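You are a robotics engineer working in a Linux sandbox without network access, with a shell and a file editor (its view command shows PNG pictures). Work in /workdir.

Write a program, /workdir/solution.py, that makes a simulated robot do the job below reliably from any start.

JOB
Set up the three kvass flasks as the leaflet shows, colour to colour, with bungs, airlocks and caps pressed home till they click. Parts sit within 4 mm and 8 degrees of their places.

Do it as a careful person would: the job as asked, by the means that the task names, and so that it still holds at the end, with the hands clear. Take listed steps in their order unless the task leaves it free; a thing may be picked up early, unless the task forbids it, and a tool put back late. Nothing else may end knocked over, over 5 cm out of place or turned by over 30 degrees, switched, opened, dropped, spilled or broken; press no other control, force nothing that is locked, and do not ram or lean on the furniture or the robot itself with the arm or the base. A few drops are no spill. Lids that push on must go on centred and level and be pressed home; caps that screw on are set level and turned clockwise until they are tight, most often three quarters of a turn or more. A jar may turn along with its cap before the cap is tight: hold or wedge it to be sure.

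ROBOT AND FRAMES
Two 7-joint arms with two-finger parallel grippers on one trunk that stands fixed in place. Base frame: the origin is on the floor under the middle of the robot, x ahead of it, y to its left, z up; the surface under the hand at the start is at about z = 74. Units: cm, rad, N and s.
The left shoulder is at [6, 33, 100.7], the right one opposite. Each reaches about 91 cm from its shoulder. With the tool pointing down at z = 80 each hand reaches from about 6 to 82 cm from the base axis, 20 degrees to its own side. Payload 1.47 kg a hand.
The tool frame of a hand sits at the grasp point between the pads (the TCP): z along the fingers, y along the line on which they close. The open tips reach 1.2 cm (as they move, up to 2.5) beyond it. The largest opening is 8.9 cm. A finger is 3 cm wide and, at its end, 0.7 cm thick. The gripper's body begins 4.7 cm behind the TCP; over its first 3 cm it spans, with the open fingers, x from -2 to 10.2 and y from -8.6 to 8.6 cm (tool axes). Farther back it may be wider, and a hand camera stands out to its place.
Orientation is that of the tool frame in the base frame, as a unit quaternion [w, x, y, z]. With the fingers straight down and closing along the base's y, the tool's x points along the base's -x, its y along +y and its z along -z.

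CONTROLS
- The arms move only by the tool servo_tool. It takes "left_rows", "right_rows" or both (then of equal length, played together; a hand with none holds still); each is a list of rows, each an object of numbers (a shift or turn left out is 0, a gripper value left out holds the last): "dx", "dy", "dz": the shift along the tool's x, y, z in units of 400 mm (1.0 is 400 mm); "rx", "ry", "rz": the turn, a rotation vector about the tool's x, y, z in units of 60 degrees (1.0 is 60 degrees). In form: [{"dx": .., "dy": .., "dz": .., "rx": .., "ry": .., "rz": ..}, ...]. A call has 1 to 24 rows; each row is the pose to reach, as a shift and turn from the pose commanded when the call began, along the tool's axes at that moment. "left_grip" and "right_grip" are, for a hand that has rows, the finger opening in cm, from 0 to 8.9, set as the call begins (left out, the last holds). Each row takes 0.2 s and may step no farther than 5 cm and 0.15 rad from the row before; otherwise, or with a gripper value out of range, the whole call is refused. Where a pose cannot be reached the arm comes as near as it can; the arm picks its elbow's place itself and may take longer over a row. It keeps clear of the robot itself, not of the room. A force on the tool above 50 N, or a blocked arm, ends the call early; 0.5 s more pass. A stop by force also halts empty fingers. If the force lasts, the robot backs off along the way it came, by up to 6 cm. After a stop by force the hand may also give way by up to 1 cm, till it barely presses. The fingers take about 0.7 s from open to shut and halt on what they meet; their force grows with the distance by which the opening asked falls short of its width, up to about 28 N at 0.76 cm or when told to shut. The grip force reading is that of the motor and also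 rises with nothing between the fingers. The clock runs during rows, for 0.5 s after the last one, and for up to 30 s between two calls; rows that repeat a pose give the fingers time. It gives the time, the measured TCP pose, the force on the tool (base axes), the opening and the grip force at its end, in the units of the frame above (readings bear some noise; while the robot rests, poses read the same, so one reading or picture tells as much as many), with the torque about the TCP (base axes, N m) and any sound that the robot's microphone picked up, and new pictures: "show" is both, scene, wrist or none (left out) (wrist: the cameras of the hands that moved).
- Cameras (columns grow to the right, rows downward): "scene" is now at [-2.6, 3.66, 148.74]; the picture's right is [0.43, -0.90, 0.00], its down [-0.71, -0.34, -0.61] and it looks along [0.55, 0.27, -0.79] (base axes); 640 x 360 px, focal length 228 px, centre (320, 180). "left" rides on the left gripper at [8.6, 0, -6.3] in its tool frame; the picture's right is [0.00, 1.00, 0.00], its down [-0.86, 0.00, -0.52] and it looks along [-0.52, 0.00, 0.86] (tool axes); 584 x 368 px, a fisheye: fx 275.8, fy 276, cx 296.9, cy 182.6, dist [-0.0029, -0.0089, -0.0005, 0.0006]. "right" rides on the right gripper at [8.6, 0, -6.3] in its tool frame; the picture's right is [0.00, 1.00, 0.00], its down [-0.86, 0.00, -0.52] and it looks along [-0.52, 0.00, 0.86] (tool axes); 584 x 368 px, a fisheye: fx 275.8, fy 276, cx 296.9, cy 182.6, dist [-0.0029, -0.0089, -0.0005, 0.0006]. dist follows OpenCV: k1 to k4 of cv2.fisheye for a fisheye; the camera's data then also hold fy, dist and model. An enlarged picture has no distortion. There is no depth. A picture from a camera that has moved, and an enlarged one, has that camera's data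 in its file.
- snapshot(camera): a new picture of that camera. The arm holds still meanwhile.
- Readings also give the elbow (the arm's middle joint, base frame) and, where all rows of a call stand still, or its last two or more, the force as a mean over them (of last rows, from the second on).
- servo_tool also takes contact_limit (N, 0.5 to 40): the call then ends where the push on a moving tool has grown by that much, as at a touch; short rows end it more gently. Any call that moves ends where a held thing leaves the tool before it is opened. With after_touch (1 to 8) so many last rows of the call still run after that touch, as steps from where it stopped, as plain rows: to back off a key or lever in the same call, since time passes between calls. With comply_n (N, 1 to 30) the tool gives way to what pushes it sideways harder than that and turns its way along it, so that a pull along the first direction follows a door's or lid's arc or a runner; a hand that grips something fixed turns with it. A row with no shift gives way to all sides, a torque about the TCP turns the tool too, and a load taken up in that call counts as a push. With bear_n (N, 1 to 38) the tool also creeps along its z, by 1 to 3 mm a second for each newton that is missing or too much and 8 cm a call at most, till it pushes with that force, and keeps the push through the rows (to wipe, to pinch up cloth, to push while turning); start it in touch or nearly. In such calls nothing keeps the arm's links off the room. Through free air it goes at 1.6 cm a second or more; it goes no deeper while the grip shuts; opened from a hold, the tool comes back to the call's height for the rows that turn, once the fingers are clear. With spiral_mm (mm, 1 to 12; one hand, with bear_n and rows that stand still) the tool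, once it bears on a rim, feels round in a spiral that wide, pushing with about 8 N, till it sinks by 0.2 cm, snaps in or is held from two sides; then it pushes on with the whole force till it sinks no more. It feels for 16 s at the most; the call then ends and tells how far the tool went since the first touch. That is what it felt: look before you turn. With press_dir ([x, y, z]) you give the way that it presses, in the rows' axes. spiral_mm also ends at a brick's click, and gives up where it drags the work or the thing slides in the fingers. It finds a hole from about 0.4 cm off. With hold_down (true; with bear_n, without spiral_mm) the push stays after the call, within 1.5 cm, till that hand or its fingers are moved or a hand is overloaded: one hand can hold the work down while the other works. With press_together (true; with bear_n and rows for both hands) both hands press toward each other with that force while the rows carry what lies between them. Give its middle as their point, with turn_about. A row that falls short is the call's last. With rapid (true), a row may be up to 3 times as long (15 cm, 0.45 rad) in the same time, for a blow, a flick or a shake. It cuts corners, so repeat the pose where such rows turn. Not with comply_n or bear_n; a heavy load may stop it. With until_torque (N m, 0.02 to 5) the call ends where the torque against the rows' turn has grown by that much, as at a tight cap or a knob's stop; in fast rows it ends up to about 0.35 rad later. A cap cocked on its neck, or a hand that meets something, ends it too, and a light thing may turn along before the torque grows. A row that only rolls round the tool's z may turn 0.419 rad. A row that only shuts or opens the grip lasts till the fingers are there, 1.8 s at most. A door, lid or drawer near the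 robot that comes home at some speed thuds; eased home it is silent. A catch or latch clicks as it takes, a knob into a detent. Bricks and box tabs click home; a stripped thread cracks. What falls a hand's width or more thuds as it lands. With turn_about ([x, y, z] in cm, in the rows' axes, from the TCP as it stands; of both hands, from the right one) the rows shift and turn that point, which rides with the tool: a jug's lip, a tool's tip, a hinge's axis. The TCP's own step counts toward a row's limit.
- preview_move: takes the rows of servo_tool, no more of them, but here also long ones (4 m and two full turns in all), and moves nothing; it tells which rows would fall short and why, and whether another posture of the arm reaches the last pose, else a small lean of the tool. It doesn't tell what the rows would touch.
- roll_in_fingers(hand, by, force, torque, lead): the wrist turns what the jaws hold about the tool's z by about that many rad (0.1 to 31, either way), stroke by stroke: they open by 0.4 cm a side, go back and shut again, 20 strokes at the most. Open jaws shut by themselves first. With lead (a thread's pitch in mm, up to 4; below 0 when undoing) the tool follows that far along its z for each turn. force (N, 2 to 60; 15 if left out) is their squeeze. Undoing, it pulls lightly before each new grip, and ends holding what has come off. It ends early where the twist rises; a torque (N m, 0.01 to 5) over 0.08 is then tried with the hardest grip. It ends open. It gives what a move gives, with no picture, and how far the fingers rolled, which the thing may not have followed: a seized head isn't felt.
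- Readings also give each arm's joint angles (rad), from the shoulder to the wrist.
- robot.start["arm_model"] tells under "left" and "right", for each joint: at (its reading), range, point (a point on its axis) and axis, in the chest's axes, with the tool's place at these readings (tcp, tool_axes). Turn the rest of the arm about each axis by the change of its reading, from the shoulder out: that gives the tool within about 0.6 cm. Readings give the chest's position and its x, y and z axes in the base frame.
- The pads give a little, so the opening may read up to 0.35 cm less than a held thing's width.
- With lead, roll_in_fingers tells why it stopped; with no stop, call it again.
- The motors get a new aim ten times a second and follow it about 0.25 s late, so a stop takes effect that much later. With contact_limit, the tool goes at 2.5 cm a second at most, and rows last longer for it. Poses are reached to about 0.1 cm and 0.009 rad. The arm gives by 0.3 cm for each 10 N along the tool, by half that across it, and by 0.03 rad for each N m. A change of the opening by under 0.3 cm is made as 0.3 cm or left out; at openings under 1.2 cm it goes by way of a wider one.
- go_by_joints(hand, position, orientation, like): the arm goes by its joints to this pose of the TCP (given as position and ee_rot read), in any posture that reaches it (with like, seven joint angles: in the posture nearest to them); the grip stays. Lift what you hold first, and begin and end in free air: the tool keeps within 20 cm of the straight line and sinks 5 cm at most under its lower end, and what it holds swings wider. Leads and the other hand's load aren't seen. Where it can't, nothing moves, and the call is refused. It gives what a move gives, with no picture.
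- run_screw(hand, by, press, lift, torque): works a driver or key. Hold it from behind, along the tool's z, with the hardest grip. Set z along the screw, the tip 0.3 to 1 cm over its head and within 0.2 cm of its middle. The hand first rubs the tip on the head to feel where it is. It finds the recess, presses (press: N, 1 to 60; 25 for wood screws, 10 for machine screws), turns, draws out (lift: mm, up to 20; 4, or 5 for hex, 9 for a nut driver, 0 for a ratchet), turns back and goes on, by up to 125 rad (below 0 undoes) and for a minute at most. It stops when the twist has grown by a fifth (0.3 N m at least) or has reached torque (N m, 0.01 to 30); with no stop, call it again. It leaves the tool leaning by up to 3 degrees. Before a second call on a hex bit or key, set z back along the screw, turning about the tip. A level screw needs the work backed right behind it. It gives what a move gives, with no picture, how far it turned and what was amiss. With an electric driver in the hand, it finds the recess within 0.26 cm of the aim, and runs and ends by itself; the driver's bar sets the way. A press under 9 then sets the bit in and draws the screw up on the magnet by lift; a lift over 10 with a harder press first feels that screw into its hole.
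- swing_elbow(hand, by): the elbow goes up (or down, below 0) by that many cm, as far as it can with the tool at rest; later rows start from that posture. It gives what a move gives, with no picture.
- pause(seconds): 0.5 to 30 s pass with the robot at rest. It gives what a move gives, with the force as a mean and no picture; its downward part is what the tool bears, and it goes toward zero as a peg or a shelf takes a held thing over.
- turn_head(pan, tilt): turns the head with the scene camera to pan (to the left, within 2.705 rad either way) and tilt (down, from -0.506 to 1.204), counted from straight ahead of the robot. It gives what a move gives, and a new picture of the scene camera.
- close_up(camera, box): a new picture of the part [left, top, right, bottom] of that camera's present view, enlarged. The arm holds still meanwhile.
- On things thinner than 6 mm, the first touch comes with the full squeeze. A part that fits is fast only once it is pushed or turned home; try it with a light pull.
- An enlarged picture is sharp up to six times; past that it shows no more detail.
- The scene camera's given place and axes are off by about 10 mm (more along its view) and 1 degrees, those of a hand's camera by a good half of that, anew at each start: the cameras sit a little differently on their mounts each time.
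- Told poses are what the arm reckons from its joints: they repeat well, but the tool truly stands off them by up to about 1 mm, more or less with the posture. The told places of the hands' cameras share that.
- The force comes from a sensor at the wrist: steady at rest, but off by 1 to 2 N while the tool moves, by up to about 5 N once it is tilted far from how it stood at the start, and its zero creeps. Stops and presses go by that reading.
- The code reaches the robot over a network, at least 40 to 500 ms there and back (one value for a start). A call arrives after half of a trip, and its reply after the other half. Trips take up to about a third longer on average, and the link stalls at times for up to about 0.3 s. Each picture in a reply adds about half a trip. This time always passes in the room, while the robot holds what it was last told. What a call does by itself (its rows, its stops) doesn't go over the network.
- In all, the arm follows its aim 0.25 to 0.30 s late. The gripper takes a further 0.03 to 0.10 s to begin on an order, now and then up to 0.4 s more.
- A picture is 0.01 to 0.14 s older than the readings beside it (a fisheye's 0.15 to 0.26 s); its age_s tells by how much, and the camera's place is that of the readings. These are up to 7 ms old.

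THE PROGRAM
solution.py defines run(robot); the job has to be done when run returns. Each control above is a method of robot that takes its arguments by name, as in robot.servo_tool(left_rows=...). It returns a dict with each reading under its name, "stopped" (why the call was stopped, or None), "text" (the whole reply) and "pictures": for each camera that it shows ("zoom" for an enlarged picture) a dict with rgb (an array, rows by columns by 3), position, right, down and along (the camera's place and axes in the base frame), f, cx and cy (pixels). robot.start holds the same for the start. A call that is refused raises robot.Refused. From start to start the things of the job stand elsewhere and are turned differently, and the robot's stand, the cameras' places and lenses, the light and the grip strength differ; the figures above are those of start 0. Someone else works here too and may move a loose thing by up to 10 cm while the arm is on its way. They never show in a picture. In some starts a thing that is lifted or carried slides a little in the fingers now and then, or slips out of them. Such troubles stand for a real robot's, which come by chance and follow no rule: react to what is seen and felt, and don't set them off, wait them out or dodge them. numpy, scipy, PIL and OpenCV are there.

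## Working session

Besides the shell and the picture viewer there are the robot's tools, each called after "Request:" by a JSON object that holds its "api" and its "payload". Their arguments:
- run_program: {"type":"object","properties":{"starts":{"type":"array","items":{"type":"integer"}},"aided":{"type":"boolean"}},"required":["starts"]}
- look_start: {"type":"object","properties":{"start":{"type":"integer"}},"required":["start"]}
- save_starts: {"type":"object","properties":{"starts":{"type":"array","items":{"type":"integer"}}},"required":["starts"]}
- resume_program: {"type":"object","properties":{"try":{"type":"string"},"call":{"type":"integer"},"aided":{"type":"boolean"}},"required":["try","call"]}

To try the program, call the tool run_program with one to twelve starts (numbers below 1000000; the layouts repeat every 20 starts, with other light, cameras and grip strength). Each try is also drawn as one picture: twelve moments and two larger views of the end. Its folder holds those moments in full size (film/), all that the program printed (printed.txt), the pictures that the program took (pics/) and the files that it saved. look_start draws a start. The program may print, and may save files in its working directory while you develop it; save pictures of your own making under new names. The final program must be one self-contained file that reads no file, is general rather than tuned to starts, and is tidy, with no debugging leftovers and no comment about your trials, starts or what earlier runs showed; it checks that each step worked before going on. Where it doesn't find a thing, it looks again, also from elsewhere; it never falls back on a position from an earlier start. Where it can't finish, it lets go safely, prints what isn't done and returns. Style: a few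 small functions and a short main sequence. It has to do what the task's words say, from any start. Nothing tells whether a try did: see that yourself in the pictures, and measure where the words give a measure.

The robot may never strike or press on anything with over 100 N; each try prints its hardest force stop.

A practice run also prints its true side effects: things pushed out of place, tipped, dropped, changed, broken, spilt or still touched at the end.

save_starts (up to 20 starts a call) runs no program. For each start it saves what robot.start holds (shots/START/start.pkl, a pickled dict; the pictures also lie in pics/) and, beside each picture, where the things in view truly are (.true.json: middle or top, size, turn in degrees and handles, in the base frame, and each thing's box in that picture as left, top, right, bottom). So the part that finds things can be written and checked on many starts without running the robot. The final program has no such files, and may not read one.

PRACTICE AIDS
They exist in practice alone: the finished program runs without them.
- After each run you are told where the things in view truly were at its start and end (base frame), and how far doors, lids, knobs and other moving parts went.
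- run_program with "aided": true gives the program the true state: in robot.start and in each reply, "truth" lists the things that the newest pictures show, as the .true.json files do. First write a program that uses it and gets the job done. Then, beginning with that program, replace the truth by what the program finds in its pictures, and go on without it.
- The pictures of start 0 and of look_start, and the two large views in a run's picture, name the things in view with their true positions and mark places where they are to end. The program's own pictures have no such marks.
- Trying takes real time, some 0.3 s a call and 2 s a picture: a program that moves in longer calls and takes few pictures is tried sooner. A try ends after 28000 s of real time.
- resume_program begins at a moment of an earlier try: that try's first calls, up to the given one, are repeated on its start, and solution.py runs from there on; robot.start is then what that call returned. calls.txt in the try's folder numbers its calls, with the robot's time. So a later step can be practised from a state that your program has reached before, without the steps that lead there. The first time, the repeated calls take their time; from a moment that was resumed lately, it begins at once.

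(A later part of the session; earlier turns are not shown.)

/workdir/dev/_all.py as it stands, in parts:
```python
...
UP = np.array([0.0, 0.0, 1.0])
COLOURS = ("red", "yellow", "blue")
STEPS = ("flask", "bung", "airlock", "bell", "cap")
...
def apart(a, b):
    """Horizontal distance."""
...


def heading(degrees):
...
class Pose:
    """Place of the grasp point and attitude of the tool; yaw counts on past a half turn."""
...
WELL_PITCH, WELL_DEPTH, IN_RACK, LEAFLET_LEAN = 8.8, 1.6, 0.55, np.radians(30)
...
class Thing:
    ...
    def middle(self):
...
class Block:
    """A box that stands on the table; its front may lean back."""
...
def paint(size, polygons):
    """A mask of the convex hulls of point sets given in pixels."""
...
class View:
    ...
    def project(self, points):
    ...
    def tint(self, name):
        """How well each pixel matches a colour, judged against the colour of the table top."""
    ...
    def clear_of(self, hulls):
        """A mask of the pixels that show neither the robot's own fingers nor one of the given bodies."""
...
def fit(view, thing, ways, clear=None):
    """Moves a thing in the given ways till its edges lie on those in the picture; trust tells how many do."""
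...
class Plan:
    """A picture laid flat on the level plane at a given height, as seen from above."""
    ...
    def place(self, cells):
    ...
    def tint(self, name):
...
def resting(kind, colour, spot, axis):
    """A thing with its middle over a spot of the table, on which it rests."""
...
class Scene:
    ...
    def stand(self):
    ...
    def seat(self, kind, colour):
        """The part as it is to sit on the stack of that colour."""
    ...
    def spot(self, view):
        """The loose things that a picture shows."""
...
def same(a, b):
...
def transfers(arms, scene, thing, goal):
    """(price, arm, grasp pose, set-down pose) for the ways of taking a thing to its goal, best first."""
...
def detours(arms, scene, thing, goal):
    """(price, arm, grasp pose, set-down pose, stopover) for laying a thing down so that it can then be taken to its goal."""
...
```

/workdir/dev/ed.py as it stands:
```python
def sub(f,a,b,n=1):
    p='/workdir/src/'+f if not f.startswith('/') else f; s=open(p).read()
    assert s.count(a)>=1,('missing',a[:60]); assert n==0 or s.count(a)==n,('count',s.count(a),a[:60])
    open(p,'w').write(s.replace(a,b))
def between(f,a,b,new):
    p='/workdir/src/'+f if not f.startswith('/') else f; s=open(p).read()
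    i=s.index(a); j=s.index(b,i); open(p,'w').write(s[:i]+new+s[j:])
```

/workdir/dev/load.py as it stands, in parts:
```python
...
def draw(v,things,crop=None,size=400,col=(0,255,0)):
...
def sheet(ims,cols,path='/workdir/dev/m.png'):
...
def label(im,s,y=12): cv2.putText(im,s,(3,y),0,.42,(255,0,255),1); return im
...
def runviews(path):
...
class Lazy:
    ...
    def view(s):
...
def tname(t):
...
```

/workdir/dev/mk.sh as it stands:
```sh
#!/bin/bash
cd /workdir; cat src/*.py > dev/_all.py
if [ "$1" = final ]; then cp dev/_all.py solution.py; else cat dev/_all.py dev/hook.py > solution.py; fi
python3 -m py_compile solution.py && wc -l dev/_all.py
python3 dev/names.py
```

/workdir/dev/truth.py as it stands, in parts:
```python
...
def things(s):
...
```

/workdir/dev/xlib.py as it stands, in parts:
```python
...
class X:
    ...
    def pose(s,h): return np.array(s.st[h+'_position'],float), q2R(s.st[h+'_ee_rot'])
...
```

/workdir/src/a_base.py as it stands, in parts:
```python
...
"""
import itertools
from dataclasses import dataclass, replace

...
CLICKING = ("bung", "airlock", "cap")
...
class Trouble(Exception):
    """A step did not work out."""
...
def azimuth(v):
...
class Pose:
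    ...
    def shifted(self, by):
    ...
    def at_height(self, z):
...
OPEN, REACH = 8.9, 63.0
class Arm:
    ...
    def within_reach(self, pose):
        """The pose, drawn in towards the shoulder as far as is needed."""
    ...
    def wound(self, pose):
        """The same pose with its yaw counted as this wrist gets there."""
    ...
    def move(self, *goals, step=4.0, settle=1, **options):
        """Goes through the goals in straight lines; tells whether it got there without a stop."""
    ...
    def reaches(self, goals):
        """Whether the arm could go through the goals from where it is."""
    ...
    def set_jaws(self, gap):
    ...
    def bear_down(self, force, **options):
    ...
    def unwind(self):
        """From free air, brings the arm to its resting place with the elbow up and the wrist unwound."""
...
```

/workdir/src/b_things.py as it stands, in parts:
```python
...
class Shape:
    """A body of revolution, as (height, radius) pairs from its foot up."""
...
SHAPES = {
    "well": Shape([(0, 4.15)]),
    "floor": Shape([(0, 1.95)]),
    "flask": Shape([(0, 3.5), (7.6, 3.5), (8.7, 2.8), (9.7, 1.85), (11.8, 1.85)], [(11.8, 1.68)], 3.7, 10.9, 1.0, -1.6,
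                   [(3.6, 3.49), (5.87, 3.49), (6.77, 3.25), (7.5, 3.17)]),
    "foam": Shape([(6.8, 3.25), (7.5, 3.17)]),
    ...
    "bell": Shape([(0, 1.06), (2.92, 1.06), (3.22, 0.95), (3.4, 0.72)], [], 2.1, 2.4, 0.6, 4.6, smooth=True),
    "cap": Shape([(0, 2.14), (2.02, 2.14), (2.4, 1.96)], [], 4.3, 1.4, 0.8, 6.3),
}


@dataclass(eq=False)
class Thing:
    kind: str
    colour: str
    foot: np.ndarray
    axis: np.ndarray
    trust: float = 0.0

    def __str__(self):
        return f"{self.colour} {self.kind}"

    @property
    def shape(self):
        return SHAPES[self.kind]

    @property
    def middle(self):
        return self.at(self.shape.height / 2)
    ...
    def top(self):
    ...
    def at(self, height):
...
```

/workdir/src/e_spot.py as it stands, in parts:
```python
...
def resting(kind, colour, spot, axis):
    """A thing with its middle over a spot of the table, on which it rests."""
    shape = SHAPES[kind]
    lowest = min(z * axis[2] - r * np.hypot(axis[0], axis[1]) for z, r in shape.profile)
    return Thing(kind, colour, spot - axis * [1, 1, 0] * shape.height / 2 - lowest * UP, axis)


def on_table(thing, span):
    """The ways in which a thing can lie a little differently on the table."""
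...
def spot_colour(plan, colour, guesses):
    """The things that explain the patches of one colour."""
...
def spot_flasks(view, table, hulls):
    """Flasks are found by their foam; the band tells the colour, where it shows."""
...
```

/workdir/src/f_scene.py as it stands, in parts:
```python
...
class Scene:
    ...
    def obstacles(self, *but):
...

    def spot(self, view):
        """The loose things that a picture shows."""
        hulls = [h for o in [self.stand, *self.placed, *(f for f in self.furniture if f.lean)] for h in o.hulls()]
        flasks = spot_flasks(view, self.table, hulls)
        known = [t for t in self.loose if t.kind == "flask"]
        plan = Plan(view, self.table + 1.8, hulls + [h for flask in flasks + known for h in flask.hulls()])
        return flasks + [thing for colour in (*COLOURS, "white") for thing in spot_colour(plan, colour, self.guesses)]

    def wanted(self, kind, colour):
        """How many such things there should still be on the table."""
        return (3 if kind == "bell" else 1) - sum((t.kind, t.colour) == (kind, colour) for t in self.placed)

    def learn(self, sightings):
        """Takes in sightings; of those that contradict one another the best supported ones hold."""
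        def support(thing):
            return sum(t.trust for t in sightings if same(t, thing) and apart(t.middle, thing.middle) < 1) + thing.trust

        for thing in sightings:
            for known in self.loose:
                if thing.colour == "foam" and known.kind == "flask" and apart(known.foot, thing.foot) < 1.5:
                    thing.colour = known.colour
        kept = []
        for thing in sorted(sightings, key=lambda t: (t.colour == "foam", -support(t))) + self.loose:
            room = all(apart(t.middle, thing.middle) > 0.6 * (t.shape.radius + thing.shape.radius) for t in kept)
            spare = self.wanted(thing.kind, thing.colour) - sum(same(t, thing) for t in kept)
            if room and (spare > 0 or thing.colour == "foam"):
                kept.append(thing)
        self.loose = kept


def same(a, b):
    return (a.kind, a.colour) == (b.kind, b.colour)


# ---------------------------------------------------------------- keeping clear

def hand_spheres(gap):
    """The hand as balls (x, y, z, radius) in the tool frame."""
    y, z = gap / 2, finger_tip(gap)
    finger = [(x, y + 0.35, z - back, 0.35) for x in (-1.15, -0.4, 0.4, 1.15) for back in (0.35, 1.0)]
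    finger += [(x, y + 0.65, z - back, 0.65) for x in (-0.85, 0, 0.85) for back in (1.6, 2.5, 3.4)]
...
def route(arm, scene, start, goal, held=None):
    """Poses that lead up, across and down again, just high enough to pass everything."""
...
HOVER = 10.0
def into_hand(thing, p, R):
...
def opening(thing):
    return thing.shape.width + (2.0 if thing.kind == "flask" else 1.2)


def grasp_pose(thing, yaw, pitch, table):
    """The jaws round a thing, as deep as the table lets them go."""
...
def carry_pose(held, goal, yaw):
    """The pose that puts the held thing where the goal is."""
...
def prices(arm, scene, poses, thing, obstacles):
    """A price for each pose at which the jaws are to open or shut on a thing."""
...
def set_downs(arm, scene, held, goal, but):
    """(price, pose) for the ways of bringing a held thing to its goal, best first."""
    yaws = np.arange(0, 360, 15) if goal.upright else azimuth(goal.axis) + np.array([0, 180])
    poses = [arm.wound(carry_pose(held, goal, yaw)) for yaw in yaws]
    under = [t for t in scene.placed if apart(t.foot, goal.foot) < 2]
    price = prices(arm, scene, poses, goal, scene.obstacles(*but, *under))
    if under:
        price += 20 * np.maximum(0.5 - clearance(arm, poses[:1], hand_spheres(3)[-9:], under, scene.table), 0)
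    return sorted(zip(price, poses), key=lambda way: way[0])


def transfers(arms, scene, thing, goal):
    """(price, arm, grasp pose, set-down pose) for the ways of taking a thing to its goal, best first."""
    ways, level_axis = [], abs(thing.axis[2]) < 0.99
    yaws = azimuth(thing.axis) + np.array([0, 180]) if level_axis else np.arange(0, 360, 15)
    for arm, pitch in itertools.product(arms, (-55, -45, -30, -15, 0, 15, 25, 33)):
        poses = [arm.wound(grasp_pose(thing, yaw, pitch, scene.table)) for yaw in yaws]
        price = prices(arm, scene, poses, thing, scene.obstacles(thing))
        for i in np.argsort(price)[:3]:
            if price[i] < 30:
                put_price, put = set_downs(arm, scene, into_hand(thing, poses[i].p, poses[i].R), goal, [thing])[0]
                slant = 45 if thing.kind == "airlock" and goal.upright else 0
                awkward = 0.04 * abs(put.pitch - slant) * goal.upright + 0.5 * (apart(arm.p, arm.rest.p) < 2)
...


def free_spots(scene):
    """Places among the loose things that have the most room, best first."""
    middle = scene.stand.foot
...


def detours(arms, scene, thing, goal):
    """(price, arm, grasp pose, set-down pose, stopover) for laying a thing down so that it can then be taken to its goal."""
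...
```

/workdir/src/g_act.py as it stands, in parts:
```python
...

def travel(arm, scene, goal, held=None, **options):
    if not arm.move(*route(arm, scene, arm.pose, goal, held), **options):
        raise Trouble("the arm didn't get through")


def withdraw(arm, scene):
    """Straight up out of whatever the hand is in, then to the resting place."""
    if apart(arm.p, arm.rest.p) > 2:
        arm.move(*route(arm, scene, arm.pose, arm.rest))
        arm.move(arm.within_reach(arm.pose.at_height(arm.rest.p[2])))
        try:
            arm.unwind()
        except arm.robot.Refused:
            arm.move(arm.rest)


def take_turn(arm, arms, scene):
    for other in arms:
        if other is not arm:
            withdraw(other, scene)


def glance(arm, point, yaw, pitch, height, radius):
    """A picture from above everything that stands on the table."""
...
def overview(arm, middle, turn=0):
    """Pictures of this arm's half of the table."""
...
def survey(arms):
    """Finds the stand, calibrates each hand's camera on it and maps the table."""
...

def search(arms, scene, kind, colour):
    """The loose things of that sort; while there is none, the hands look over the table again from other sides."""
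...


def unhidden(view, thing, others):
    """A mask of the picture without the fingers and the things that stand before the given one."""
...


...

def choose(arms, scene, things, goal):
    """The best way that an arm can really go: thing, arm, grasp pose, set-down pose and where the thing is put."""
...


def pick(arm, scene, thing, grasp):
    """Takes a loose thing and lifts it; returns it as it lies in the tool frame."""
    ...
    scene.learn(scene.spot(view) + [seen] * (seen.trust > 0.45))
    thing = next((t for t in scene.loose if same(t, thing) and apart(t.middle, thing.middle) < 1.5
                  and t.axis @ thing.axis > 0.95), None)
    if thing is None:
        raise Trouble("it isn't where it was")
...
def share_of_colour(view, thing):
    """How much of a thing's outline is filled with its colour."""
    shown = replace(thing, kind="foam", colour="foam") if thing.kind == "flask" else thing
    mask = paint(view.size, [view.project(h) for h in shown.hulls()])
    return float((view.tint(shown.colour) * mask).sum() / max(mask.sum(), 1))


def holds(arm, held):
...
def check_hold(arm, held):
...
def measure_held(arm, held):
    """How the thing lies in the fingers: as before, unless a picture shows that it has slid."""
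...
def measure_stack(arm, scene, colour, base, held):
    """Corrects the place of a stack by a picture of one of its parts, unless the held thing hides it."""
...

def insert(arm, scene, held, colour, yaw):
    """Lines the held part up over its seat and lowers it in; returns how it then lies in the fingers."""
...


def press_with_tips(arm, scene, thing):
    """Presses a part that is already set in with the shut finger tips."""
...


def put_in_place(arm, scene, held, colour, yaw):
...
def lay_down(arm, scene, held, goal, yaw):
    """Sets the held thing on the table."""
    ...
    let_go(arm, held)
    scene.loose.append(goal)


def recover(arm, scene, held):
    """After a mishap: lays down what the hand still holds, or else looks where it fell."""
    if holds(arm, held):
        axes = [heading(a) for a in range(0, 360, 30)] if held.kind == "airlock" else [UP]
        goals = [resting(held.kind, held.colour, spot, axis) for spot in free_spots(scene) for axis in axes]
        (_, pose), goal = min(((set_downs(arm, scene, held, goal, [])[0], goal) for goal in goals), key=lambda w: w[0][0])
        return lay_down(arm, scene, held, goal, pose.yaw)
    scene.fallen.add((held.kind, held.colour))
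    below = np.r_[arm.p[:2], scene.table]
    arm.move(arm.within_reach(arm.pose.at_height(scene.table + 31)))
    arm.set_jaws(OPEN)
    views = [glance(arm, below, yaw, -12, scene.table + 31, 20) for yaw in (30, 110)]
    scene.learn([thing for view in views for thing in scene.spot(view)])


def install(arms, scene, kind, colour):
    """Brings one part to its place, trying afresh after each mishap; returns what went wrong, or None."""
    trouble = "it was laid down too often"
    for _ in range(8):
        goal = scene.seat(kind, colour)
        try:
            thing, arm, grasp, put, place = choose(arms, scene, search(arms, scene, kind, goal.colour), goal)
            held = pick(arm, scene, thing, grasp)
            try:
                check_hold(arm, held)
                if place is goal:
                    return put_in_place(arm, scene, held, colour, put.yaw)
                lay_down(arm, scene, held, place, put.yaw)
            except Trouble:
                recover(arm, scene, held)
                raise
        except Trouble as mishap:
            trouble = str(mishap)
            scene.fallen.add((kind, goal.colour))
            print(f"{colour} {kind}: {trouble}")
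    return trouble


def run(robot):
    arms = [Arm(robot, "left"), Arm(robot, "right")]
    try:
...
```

```bash
cd /workdir/dev && cat > plan.py <<'E'
from load import *
import re,time
RUN={0:'012',1:'013',2:'013',3:'013',5:'015',8:'015',10:'015',11:'015'}
class PArm(Arm):
    def __init__(s,name):
        s.name=name; s.side=1 if name=='left' else -1; s.shoulder=np.array([6,33.*s.side,100.7])
        s.rest=Pose(np.array([28.0,52.0*s.side,112.0]),60.0*s.side,0.0); s.p=s.rest.p; s.pose=s.rest; s.gap=8.9
ARMS=[PArm('left'),PArm('right')]
def mkscene(n):
    path=f"/workdir/runs/{RUN.get(n,'016')}_start{n}"; c=f'/workdir/dev/cache_scene{n}.pkl'
    if not os.path.exists(c):
        d=pickle.load(open(path+'/rec.pkl','rb')); T={}
        for r in d['rec'][:13]:
            for t in r['truth']: T[t['name'],tuple(t['centre'])]=t
        pickle.dump((list(T.values()),d['furniture']),open(c,'wb'))
    T,F=pickle.load(open(c,'rb'))
    st=[t for t in T if 'stand' in t['name']][0]; mid=np.array(st['centre']); h=heading(st['turn'])
    sc=Scene({c:Thing('well',c,np.r_[(mid+k*8.8*h)[:2],76.9],UP) for c,k in zip(COLOURS,(-1,0,1))})
    sc.furniture=[Block(**f) for f in F]
    for t in T:
        if t is st: continue
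        col,kind=tname(t); spot=np.r_[t['centre'][:2],74.]
        if kind=='airlock': th=resting(kind,col,spot,heading(t['turn']-90)) if t['centre'][2]<77 else Thing(kind,col,spot+IN_RACK*UP,UP)
        else: th=resting(kind,col,spot,UP)
        sc.loose.append(th)
    return sc
import os
E
python3 - <<'E'
from plan import *
print(pickle.load(open('/workdir/runs/016_start9/rec.pkl','rb'))['rec'][3]['truth'][0])
E
```

```text
{'name': 'flask stand', 'centre': [54.5, 0.2, 75.4], 'size': [28.0, 10.4, 2.9], 'yaw': -87.0, 'tilt': 0, 'foot_top_z': [74.0, 76.9]}
```

```bash
cd /workdir/dev && sed -i "s/st\['turn'\]/st['yaw']/; s/t\['turn'\]/t['yaw']/" plan.py && cat > t8.py <<'E'
from plan import *
from multiprocessing import Pool
def one(n):
    sc=mkscene(n); out=[f"{n:2d} n={len(sc.loose)} stand {sc.stand.foot[:2]} leaf {[f.foot[:2] for f in sc.furniture]}"]; row=[]
    for kind,col in itertools.product(STEPS,COLOURS):
        goal=sc.seat(kind,col); things=[t for t in sc.loose if same(t,goal)]
        if not things: row.append('--'); continue
        ways=[(w[0],t) for t in things for w in transfers(ARMS,sc,t,goal)[:1]]; tag=''
        if not ways or min(w[0] for w in ways)>7:
            d=[(w[0],t) for t in things[:2] for w in detours(ARMS,sc,t,goal)]
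            if d and (not ways or min(w[0] for w in d)<min(w[0] for w in ways)): ways=d; tag='d'
        if not ways: row.append(f'NONE({kind[:2]} {things[0].middle[:2]})'); t=things[0]
        else: p,t=min(ways,key=lambda w:w[0]); row.append(f'{p:.0f}{tag}')
        sc.loose.remove(t); sc.stacks[col].append(goal)
    return out[0]+'\n     '+' '.join(row)
if __name__=='__main__':
    with Pool(4) as P: print('\n'.join(P.map(one,[int(a) for a in sys.argv[1:]] or range(20))))
E
nproc; time OMP_NUM_THREADS=1 python3 t8.py
```

```text
2
 0 n=15 stand [45.1 10.3] leaf [array([74.  , -0.83]), array([ 57.67, -13.33])]
     1 1 1 1 1 1 1 1 1 1 1 1 1 1 1
 1 n=15 stand [52.   2.7] leaf [array([78. , -4.5]), array([ 62.67, -18.17])]
     1 1 1 1 1 1 2 1 1 1 1 1 1 1 1
 2 n=15 stand [56.  14.6] leaf [array([83.67,  2.33]), array([67.67, -8.17])]
     1 1 1 1 1 1 1 1 1 1 1 1 1 1 1
 3 n=15 stand [58.1 10.5] leaf [array([88.83, -0.5 ]), array([ 72.17, -13.17])]
     1 1 1 1 2 1 1 1 1 1 1 1 1 1 2
 4 n=15 stand [45.5  8. ] leaf [array([74.17, -0.17]), array([ 57.83, -13.17])]
     1 1 1 1 1 1 1 2 3 1 1 1 1 1 1
 5 n=15 stand [40.4  6.1] leaf [array([68.5 ,  4.67]), array([52.67, -8.33])]
     1 1 1 1 1 1 1 2 1 1 1 1 1 1 1
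 6 n=15 stand [45.  13.8] leaf [array([73.83,  4.67]), array([57.67, -8.17])]
     1 1 1 1 1 1 1 2 1 1 1 1 1 1 1
 7 n=15 stand [50.8  7. ] leaf [array([77.83, -0.83]), array([ 62.67, -13.33])]
     1 1 1 1 1 1 1 1 1 1 1 1 1 1 1
 8 n=15 stand [60.4  7.4] leaf [array([ 87.83, -10.83]), array([ 72.5 , -18.33])]
     1 1 1 1 1 1 1 4 3 1 1 2 2 1 1
 9 n=15 stand [54.5  0.2] leaf [array([ 83.83, -10.33]), array([ 67.67, -23.17])]
     1 2 1 1 1 1 1 1 2 1 1 1 1 1 1
10 n=15 stand [63.1 11.5] leaf [array([89.  ,  4.67]), array([72.67, -8.33])]
     1 1 1 2 1 1 3 1 1 1 2 3 1 3 1
11 n=15 stand [51.1 12.1] leaf [array([78.17,  0.17]), array([ 62.67, -13.33])]
     1 1 1 2 1 1 5d 1 1 1 1 1 1 1 1
12 n=15 stand [57.7  7. ] leaf [array([82.83, -3.33]), array([ 67.67, -18.33])]
     1 1 1 1 1 1 2 1 1 1 1 1 1 1 1
13 n=15 stand [55.  11.4] leaf [array([83.83, -0.5 ]), array([ 67.67, -13.33])]
     1 1 1 1 1 1 9d 1 NONE(ai [70.5 -1.9]) 1 1 1 1 2 1
14 n=15 stand [47.4  6.9] leaf [array([73.  , -2.17]), array([ 57.83, -18.17])]
     1 1 1 1 1 1 1 1 1 1 1 1 1 1 1
15 n=15 stand [60.5  8. ] leaf [array([88.83, -0.33]), array([ 72.5 , -13.17])]
     1 1 1 2 1 1 3 1 NONE(ai [69.7  1.4]) 1 2 2 1 1 1
16 n=15 stand [45.6  8.6] leaf [array([73.83, -0.5 ]), array([ 57.67, -13.33])]
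     1 1 1 1 1 1 2 1 1 1 1 1 1 1 1
17 n=15 stand [55.5  3. ] leaf [array([83.83, -5.33]), array([ 67.67, -18.17])]
     1 1 1 1 1 1 1 5d NONE(ai [66.8 -5.3]) 1 1 1 1 1 1
18 n=15 stand [56.6 16.7] leaf [array([83.83,  8.67]), array([67.67, -3.17])]
     1 1 1 3 1 1 1 1 3 1 1 1 1 1 1
19 n=15 stand [60.5  8. ] leaf [array([89.  , -0.33]), array([ 72.67, -13.33])]
     1 1 1 2 1 1 4d 5d 1 1 1 2 2 1 1
real	2m3.290s
user	3m52.134s
sys	0m0.765s
```

```bash
cd /workdir/dev && cat > t9.py <<'E'
from plan import *
from multiprocessing import Pool
import json
def one(a):
    path,n=a; V=runviews(path); sc=mkscene(n); out=[]
    alltruth=[t for L in V for t in L.r['truth']]
    for L in V:
        w=L.r['where']
        if not (L.n<13 or 'recover' in w or 'search' in w or any(f[0]=='pick' and L.r['p'][2]-f[2].middle[2]>7 for f in L.fits)): continue
        v=L.view(); sc.stacks={c:s[:1] for c,s in sc.stacks.items()}; sc.loose=[]
        near=[t for K in V[max(0,L.n-6):L.n+1] for t in K.r['truth']]; last={}
        for t in near:
            col,kind=tname(t)
            if kind in STEPS and t['centre'][2]>80.5: last[kind,min(COLOURS,key=lambda c:apart(sc.stacks[c][0].foot,t['centre']))]=1
        for c in COLOURS:
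            for k in STEPS:
                if (k,c) in last: sc.stacks[c].append(sc.seat(k,c))
                else: break
        for fallen in (0,1):
            sc.fallen={(k,c) for k in STEPS for c in (*COLOURS,'white')} if fallen else set()
            for th in sc.spot(v):
                c=[t for t in alltruth if tname(t)[1]==th.kind and th.colour in(tname(t)[0],'foam')]
                d=min([apart(t['centre'],th.middle) for t in c]+[99]); ok=d<1.5 and (th.kind=='airlock' or th.upright)
                out.append(dict(path=path,n=L.n,fallen=fallen,kind=th.kind,colour=th.colour,foot=th.foot,axis=th.axis,trust=th.trust,ok=ok,d=d,dist=np.linalg.norm(th.middle-v.eye)))
    return out
if __name__=='__main__':
    jobs=[(f'/workdir/runs/016_start{n}',int(n)) for n in sys.argv[1:]]
    with Pool(2) as P: R=sum(P.map(one,jobs),[])
    pickle.dump(R,open('spots.pkl','wb'))
E
time OMP_NUM_THREADS=1 python3 t9.py 6 9 12 18 && python3 - <<'E'
from plan import *
R=pickle.load(open('spots.pkl','rb'))
for f in (0,1):
  for k in STEPS:
    g=[r for r in R if r['fallen']==f and r['kind']==k]; ok=[r['trust'] for r in g if r['ok']]; bad=[r['trust'] for r in g if not r['ok']]
    print(f,k,len(ok),np.percentile(ok,[5,25,50]),'bad',len(bad),np.sort(bad)[::-1][:8])
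bad=sorted([r for r in R if not r['ok'] and r['fallen']==0],key=lambda r:-r['trust'])
ims=[]
for r in bad[:18]:
    v=runviews(r['path'])[r['n']].view(); th=Thing(r['kind'],r['colour'],r['foot'],r['axis'])
    ims.append(label(label(draw(v,[th],(th.middle,7),200),f"{r['path'][-7:]} v{r['n']} {th.kind} {r['trust']:.2f}"),str(th.middle[:2].round()),26))
sheet(ims,6)
E
```

```text
0 flask 182 [0.48 0.62 0.67] bad 0 []
0 bung 246 [0.41 0.54 0.58] bad 8 [0.3  0.29 0.27 0.24 0.23 0.23 0.23 0.21]
0 airlock 274 [0.43 0.56 0.6 ] bad 45 [0.36 0.35 0.34 0.33 0.33 0.33 0.32 0.32]
0 bell 314 [0.65 0.83 0.87] bad 112 [0.52 0.49 0.49 0.48 0.48 0.47 0.47 0.45]
0 cap 280 [0.45 0.62 0.71] bad 1 [0.37]
1 flask 182 [0.48 0.62 0.67] bad 0 []
1 bung 239 [0.44 0.54 0.59] bad 19 [0.54 0.52 0.5  0.49 0.47 0.47 0.46 0.3 ]
1 airlock 273 [0.43 0.56 0.6 ] bad 45 [0.36 0.35 0.34 0.33 0.33 0.33 0.32 0.32]
1 bell 244 [0.71 0.83 0.87] bad 264 [0.94 0.94 0.94 0.93 0.93 0.93 0.93 0.93]
1 cap 168 [0.45 0.64 0.73] bad 122 [0.86 0.86 0.85 0.85 0.84 0.84 0.84 0.84]
real	7m31.236s
user	9m9.026s
sys	0m7.149s
```

View /workdir/dev/m.png

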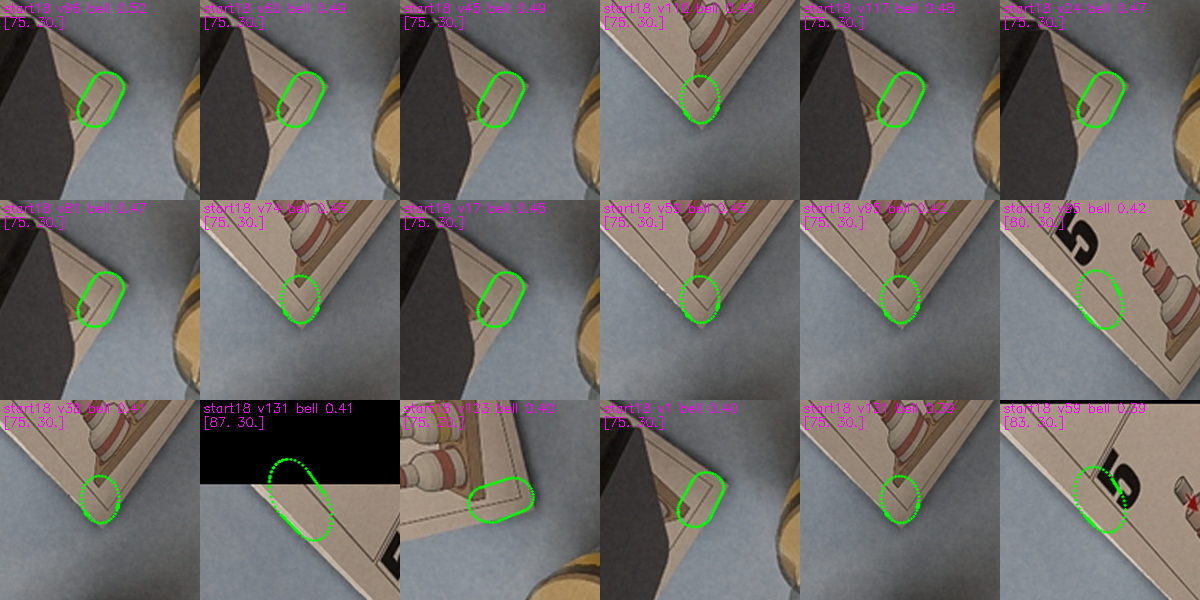

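```bash
cd /workdir/dev && python3 - <<'E'
from plan import *
V=runviews('/workdir/runs/016_start18'); ims=[]
for L in V[22:60]:
    t=[t for t in L.r['truth'] if t['name'].startswith('red kv')]
    if t and L.r['hand']=='left' and len(ims)<8:
        t=t[0]; v=L.view(); c=np.array(t['centre']); u=v.project(c)
        if (u>30).all() and (u<np.array(v.size[::-1])-30).all():
            ims.append(label(draw(v,[],(c,10),300),f"v{L.n} {t['centre']} y{t['yaw']} t{t['tilt']}"))
sheet(ims,4)
E
```

```text
(no output)
```

View /workdir/dev/m.png

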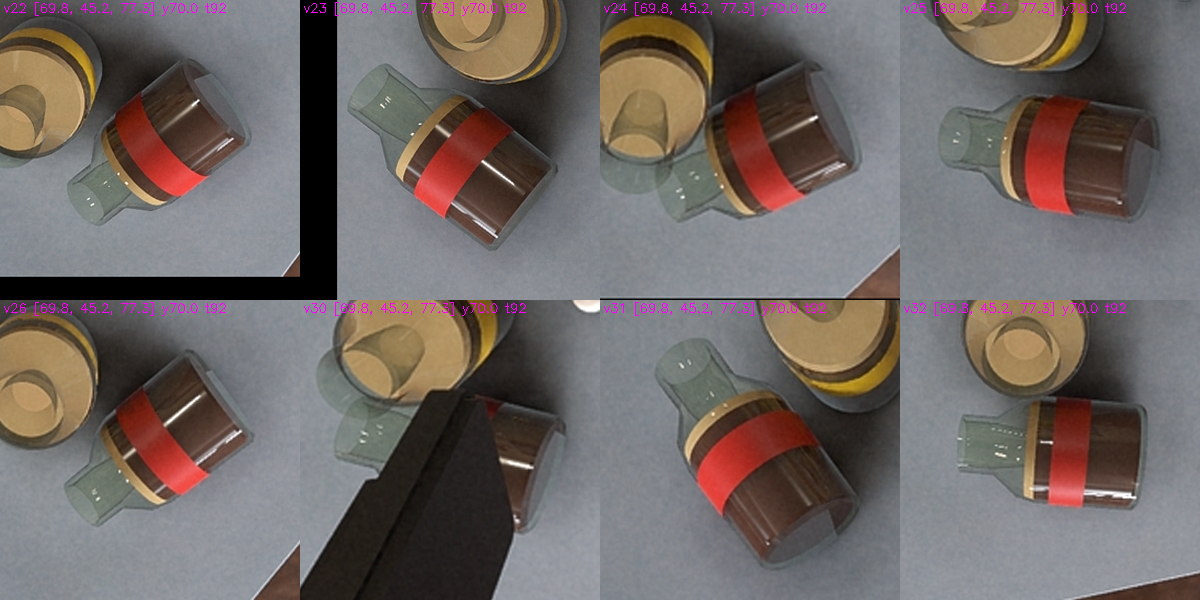

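```bash
cd /workdir/dev && cp -r ../src ../src_v016 && python3 - <<'E'
from ed import *
sub('a_base.py','import itertools\n','import copy\nimport itertools\n')
# things
sub('b_things.py','''    "cap": Shape([(0, 2.14), (2.02, 2.14), (2.4, 1.96)], [], 4.3, 1.4, 0.8, 6.3),
}
''','''    "cap": Shape([(0, 2.14), (2.02, 2.14), (2.4, 1.96)], [], 4.3, 1.4, 0.8, 6.3),
}
TOPPLED = replace(SHAPES["flask"], marks=[], width=7.0, station=5.0, opaque=[(0.5, 3.25), (3.6, 3.25), *SHAPES["flask"].opaque])
''')
sub('b_things.py','''    trust: float = 0.0

    def __str__''','''    trust: float = 0.0
    toppled: bool = False  # a flask that is taken by its body

    def __str__''')
sub('b_things.py','''        return SHAPES[self.kind]
''','''        return TOPPLED if self.toppled else SHAPES[self.kind]
''')
# spotting
sub('e_spot.py','''    return Thing(kind, colour, spot - axis * [1, 1, 0] * shape.height / 2 - lowest * UP, axis)
''','''    foot = spot - axis * [1, 1, 0] * shape.height / 2 - lowest * UP
    return Thing(kind, colour, foot, axis, toppled=kind == "flask" and axis[2] < 0.5)
''')
open('/workdir/src/e_spot.py','a').write('''

def spot_toppled(view, table, colour, hulls):
    """A flask that lies on its side is found by its band."""
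    plan, flasks = Plan(view, table + 5, hulls), []
    bands = [resting("band", colour, table * UP, heading(a)) for a in range(0, 180, 15)]
    for band in spot_colour(plan, colour, lambda *_: bands):
        either = [Thing("flask", colour, band.at(4.75) - 4.75 * axis, axis, toppled=True) for axis in (band.axis, -band.axis)]
        flasks.append(max((fit(view, flask, on_table(flask, 0.5), plan.clear) for flask in either), key=lambda t: t.trust))
    return [flask for flask in flasks if flask.trust > 0.4]
''')
# scene
between('f_scene.py','    def spot(self, view):','    def wanted(','''    def spot(self, view):
        """The loose things that a picture shows."""
        leaflet = [replace(f, size=np.add(f.size, [3, 4, 2])) for f in self.furniture if f.lean]
        hulls = [h for o in [self.stand, *self.placed, *leaflet] for h in o.hulls()]
        flasks = spot_flasks(view, self.table, hulls)
        flasks += [t for c in COLOURS if ("flask", c) in self.fallen and self.wanted("flask", c)
                   for t in spot_toppled(view, self.table, c, hulls)]
        known = [t for t in self.loose if t.kind == "flask"]
        plan = Plan(view, self.table + 1.8, hulls + [h for flask in flasks + known for h in flask.hulls()])
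        return flasks + [thing for colour in (*COLOURS, "white") for thing in spot_colour(plan, colour, self.guesses)]

''')
sub('f_scene.py','''        """Takes in sightings; of those that contradict one another the best supported ones hold."""
        def support(thing):
            return sum(t.trust for t in sightings if same(t, thing) and apart(t.middle, thing.middle) < 1) + thing.trust
''','''        """Takes in sightings; where they contradict one another or what was known, the best supported ones hold."""
        def support(thing):
            agreeing = sum(t.trust for t in sightings if same(t, thing) and coincide(t, thing))
            return agreeing + thing.trust * (1.6 if thing in self.loose else 1)
''')
sub('f_scene.py','''sorted(sightings, key=lambda t: (t.colour == "foam", -support(t))) + self.loose:''','''sorted(sightings + self.loose, key=lambda t: (t.colour == "foam", -support(t))):''')
sub('f_scene.py','''        self.loose = kept

''','''        self.loose = kept

    def before(self, thing, colour):
        """The scene as it will be if that thing is the last of its kind to go on, on the flask of that colour."""
        later, step = copy.copy(self), STEPS.index(thing.kind)
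        later.stacks = {c: stack[:1] for c, stack in self.stacks.items()}
        later.loose = [t for t in self.loose if STEPS.index(t.kind) >= step]
        for kind, c in itertools.product(STEPS[:step + 1], COLOURS):
            if (kind, c) != (thing.kind, colour):
                later.stacks[c].append(later.seat(kind, c))
        return later

''')
sub('f_scene.py','''    return (a.kind, a.colour) == (b.kind, b.colour)
''','''    return (a.kind, a.colour) == (b.kind, b.colour)


def coincide(a, b):
    return apart(a.middle, b.middle) < 1.5 and a.axis @ b.axis > 0.95
''')
sub('f_scene.py','''    return thing.shape.width + (2.0 if thing.kind == "flask" else 1.2)''','''    return min(OPEN, thing.shape.width + (2.0 if thing.kind == "flask" else 1.2))''')
sub('f_scene.py','''    price = prices(arm, scene, poses, goal, scene.obstacles(*but, *under))''','''    price = prices(arm, scene, poses, replace(goal, toppled=held.toppled), scene.obstacles(*but, *under))''')
between('f_scene.py','def transfers(','def free_spots(','''def grasps(arms, scene, thing):
    """(price, arm, pose) for the best few grasps of each arm at each pitch."""
    yaws = azimuth(thing.axis) + np.array([0, 180]) if abs(thing.axis[2]) < 0.99 else np.arange(0, 360, 15)
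    for arm, pitch in itertools.product(arms, (-55, -45, -30, -15, 0, 15, 25, 33)):
        poses = [arm.wound(grasp_pose(thing, yaw, pitch, scene.table)) for yaw in yaws]
        price = prices(arm, scene, poses, thing, scene.obstacles(thing))
        yield from ((price[i], arm, poses[i]) for i in np.argsort(price)[:3] if price[i] < 30)


@dataclass
class Way:
    """How an arm can take a thing to a place."""
    price: float
    arm: Arm
    thing: Thing
    grasp: Pose
    place: Thing
    put: Pose


def cheapest(ways):
    return sorted((way for way in ways if way.price < 30), key=lambda way: way.price)


def transfers(arms, scene, thing, place):
    """The ways of taking a thing straight to a place, best first."""
    ways = []
    for price, arm, grasp in grasps(arms, scene, thing):
        put_price, put = set_downs(arm, scene, into_hand(thing, grasp.p, grasp.R), place, [thing])[0]
        slant = 45 if thing.kind == "airlock" or thing.toppled else 0
        awkward = 0.04 * abs(put.pitch - slant) * place.upright + 0.5 * (apart(arm.p, arm.rest.p) < 2)
        ways.append(Way(price + put_price + awkward, arm, thing, grasp, place, put))
    return cheapest(ways)


''')
s=open('/workdir/src/f_scene.py').read(); i=s.index('def detours(')
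open('/workdir/src/f_scene.py','w').write(s[:i]+'''def detours(arms, scene, thing, goal, later):
    """The ways of laying a thing down so that it can be taken to its goal in the later scene."""
    axes = [heading(a) for a in range(-90, 91, 30)] * (not thing.upright) + [UP] * (thing.kind != "airlock")
    ways = []
    for spot, axis in itertools.product(free_spots(scene), axes):
        stop = resting(thing.kind, thing.colour, spot, axis)
        there = transfers(arms, scene, thing, stop)
        onward = there and transfers(arms, later, stop, goal)
        ways += [replace(way, price=way.price + onward[0].price + 3) for way in there[:2] if onward]
    return cheapest(ways)


def ways_to(arms, scene, things, goal):
    """The ways of getting one of the things to the goal: first the good direct ones, then the others and detours."""
    direct = cheapest(way for thing in things for way in transfers(arms, scene, thing, goal))
    good = [way for way in direct[:12] if way.price < 7]
    yield from good
    yield from cheapest(direct[len(good):] + [way for t in things[:2] for way in detours(arms, scene, t, goal, scene)])[:16]
''')
# acting
between('g_act.py','def travel(','def take_turn(','''def travel(arm, scene, goal, held=None, **options):
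    """Over everything to the goal; by way of the resting place if the arm would tie itself up otherwise."""
    if not arm.reaches(route(arm, scene, arm.pose, goal, held)):
        withdraw(arm, scene, held)
    if not arm.move(*route(arm, scene, arm.pose, goal, held), **options):
        raise Trouble("the arm was stopped on its way")


def withdraw(arm, scene, held=None):
    """Straight up out of whatever the hand is in, then to the resting place."""
    if apart(arm.p, arm.rest.p) > 2:
        arm.move(*route(arm, scene, arm.pose, arm.rest, held))
        arm.move(arm.within_reach(arm.pose.at_height(arm.rest.p[2])))
        try:
            arm.unwind()
        except arm.robot.Refused:
            arm.move(arm.rest)


''')
between('g_act.py','def search(','def unhidden(','''def search(arms, scene, wanted):
    """The loose things like the wanted one; while there is none to trust, the hands look over the table from other sides."""
    for turn, arm in itertools.product((0, 45, 100), sorted(arms, key=lambda a: -apart(a.p, a.rest.p))):
        if any(same(t, wanted) and t.trust for t in scene.loose):
            break
        if turn:
            scene.fallen.add((wanted.kind, wanted.colour))
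        take_turn(arm, arms, scene)
        arm.move(arm.within_reach(arm.pose.at_height(scene.table + 35)), grip=OPEN)
        scene.learn([thing for view in overview(arm, scene.stand.foot, turn) for thing in scene.spot(view)])
    return [t for t in scene.loose if same(t, wanted) and t.trust]


''')
between('g_act.py','def choose(','def pick(','''def choose(arms, scene, ways):
    """The first of the ways that its arm can really go."""
    for way in ways:
        arm = way.arm
        take_turn(arm, arms, scene)
        high = [arm.within_reach(q.at_height(way.put.p[2] + HOVER)) for q in (way.grasp, way.put)]
        path = [*route(arm, scene, arm.pose, way.grasp.shifted(HOVER * UP)), way.grasp, high[0]]
        if arm.reaches([*path[:1], *path[1:-4][::3], *path[-4:], high[1], way.put]):
            return way
    for arm in arms:
        withdraw(arm, scene)
    raise Trouble("no way to take it there")


''')
sub('g_act.py','''    thing = next((t for t in scene.loose if same(t, thing) and apart(t.middle, thing.middle) < 1.5
                  and t.axis @ thing.axis > 0.95), None)
''','''    thing = next((t for t in scene.loose if same(t, thing) and coincide(t, thing)), None)
''')
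sub('g_act.py','''    shown = replace(thing, kind="foam", colour="foam") if thing.kind == "flask" else thing
    mask = paint(view.size, [view.project(h) for h in shown.hulls()])
    return float((view.tint(shown.colour) * mask).sum() / max(mask.sum(), 1))
''','''    if thing.kind == "flask":
        kind, colour = ("band", thing.colour) if thing.toppled else ("foam", "foam")
        thing = Thing(kind, colour, thing.foot, thing.axis)
    mask = paint(view.size, [view.project(h) for h in thing.hulls()]) * view.clear_of([])
    return float((view.tint(thing.colour) * mask).sum() / max(mask.sum(), 1))
''')
between('g_act.py','def insert(','def press_with_tips(','''def lower(arm, held, seated, entry, short):
    """Lowers a part till it is so far short of its seat; where it meets the rim, it feels for the opening."""
    nudges = [0 * UP] + [far * heading(a + 150 * far) for far in (0.17, 0.32) for a in (0, 180, 120, 300, 60, 240)]
    for nudge in nudges if held.kind == "flask" else nudges[:1]:
        goal = seated.shifted(nudge + short * UP)
        arm.move(seated.shifted(nudge + (entry + 0.5) * UP), settle=2)
        arm.sounds = ""
        arm.move(goal, step=0.3, contact_limit=4)
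        check_hold(arm, held)
        if held.kind in CLICKING and arm.p[2] - seated.p[2] > 0.5:
            arm.move(goal, step=0.2, contact_limit=9)
        if held.kind in CLICKING and arm.p[2] - seated.p[2] > 0.5:
            arm.bear_down(8, spiral_mm=4)
        if arm.p[2] - seated.p[2] < max(short, 0) + 0.5:
            return True
        arm.move(arm.pose.at_height(seated.p[2] + entry + 0.5))
    return False


def insert(arm, scene, held, colour, yaw):
    """Lines the held part up over its seat and lowers it in; returns how it then lies in the fingers."""
    stack = scene.stacks[colour]
    base = stack[min(STEPS.index(held.kind), STEPS.index("bell"))]
    entry = max(t.top[2] for t in stack) - scene.seat(held.kind, colour).foot[2]
    for _ in range(3):
        over = carry_pose(held, scene.seat(held.kind, colour), yaw).shifted((entry + 5.5) * UP)
        travel(arm, scene, arm.within_reach(over), held)
        held = measure_held(arm, held)
        measure_stack(arm, scene, colour, base, held)
        arm.move(carry_pose(held, scene.seat(held.kind, colour), yaw).shifted((entry + 1.0) * UP))
        held = measure_held(arm, held)
        seated = carry_pose(held, scene.seat(held.kind, colour), yaw)
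        fingers = seated.p[2] + min(s[:3] @ seated.R[2] - s[3] for s in hand_spheres(held.shape.width))
        if lower(arm, held, seated, entry, max(0, base.at(7.3)[2] - fingers) if held.kind == "bell" else -0.3):
            return held
    raise Trouble("it won't go in")


''')
sub('g_act.py','''    scene.loose.append(goal)
''','''    scene.loose.append(replace(goal, trust=0.6))
''')
s=open('/workdir/src/g_act.py').read(); i=s.index('def recover(')
open('/workdir/src/g_act.py','w').write(s[:i]+'''def recover(arm, scene, held):
    """After a mishap: lays down what the hand still holds, or else looks where it fell."""
    axes = [heading(a) for a in range(0, 360, 30)] if held.kind == "airlock" else [UP]
    for spot in free_spots(scene):
        goals = [resting(held.kind, held.colour, spot, axis) for axis in axes]
        (_, pose), goal = min(((set_downs(arm, scene, held, goal, [])[0], goal) for goal in goals), key=lambda w: w[0][0])
        if holds(arm, held):
            with contextlib.suppress(Trouble):
                return lay_down(arm, scene, held, goal, pose.yaw)
    scene.fallen.add((held.kind, held.colour))
    below = np.r_[arm.p[:2], scene.table]
    arm.move(arm.within_reach(arm.pose.at_height(scene.table + 31)))
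    arm.set_jaws(OPEN)
    views = [glance(arm, below, yaw, -12, scene.table + 31, 20) for yaw in (30, 110)]
    scene.learn([thing for view in views for thing in scene.spot(view)])


# ---------------------------------------------------------------- the job

def carry(scene, way, colour=None):
    """Takes a thing to the flask of that colour or, with no colour, to a place on the table."""
    held = pick(way.arm, scene, way.thing, way.grasp)
    try:
        check_hold(way.arm, held)
        if colour:
            put_in_place(way.arm, scene, held, colour, way.put.yaw)
        else:
            lay_down(way.arm, scene, held, way.place, way.put.yaw)
    except Trouble:
        recover(way.arm, scene, held)
        raise


def fetch_out(arms, scene):
    """Moves the parts that the flasks would shut in to where they can be had."""
    for _ in range(4):
        for thing in [t for t in scene.loose if t.kind != "flask"]:
            colour = thing.colour if thing.colour in COLOURS else COLOURS[1]
            later = scene.before(thing, colour)
            if all(price > 3 for price, *_ in grasps(arms, later, thing)):
                with contextlib.suppress(Trouble):
                    ways = detours(arms, scene, thing, later.seat(thing.kind, colour), later)
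                    carry(scene, choose(arms, scene, ways[:16]))
                    break
        else:
            return


def install(arms, scene, kind, colour):
    """Brings one part to its place, trying afresh after each mishap; returns what went wrong, or None."""
    trouble = "it had to be laid down too often"
    for _ in range(5):
        goal = scene.seat(kind, colour)
        things = search(arms, scene, goal)
        if not things:
            return "it is nowhere to be seen"
        try:
            way = choose(arms, scene, ways_to(arms, scene, things, goal))
            carry(scene, way, colour if way.place is goal else None)
            if way.place is goal:
                return None
        except Trouble as mishap:
            trouble = str(mishap)
            print(f"{colour} {kind}: {trouble}")
            for thing in things:
                thing.trust *= len(things) > 1 and "no way" not in trouble
    return trouble


def run(robot):
    arms = [Arm(robot, "left"), Arm(robot, "right")]
    try:
        scene = survey(arms)
    except Trouble as trouble:
        print(f"Nothing is done: {trouble}.")
        return
    fetch_out(arms, scene)
    undone = {}
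    for kind in STEPS:
        put_off = [colour for colour in COLOURS if colour not in undone and install(arms, scene, kind, colour)]
        for colour in put_off:
            if trouble := install(arms, scene, kind, colour):
                undone[colour] = f"Not done: the {colour} flask, from its {kind} on ({trouble})."
    for arm in arms:
        withdraw(arm, scene)
    print("\\n".join(undone.values()) or "All three flasks are set up.")
''')
sub('a_base.py','import copy\n','import contextlib\nimport copy\n')
E
cd .. && dev/mk.sh
```

```text
1382 dev/_all.py
unused: []
```

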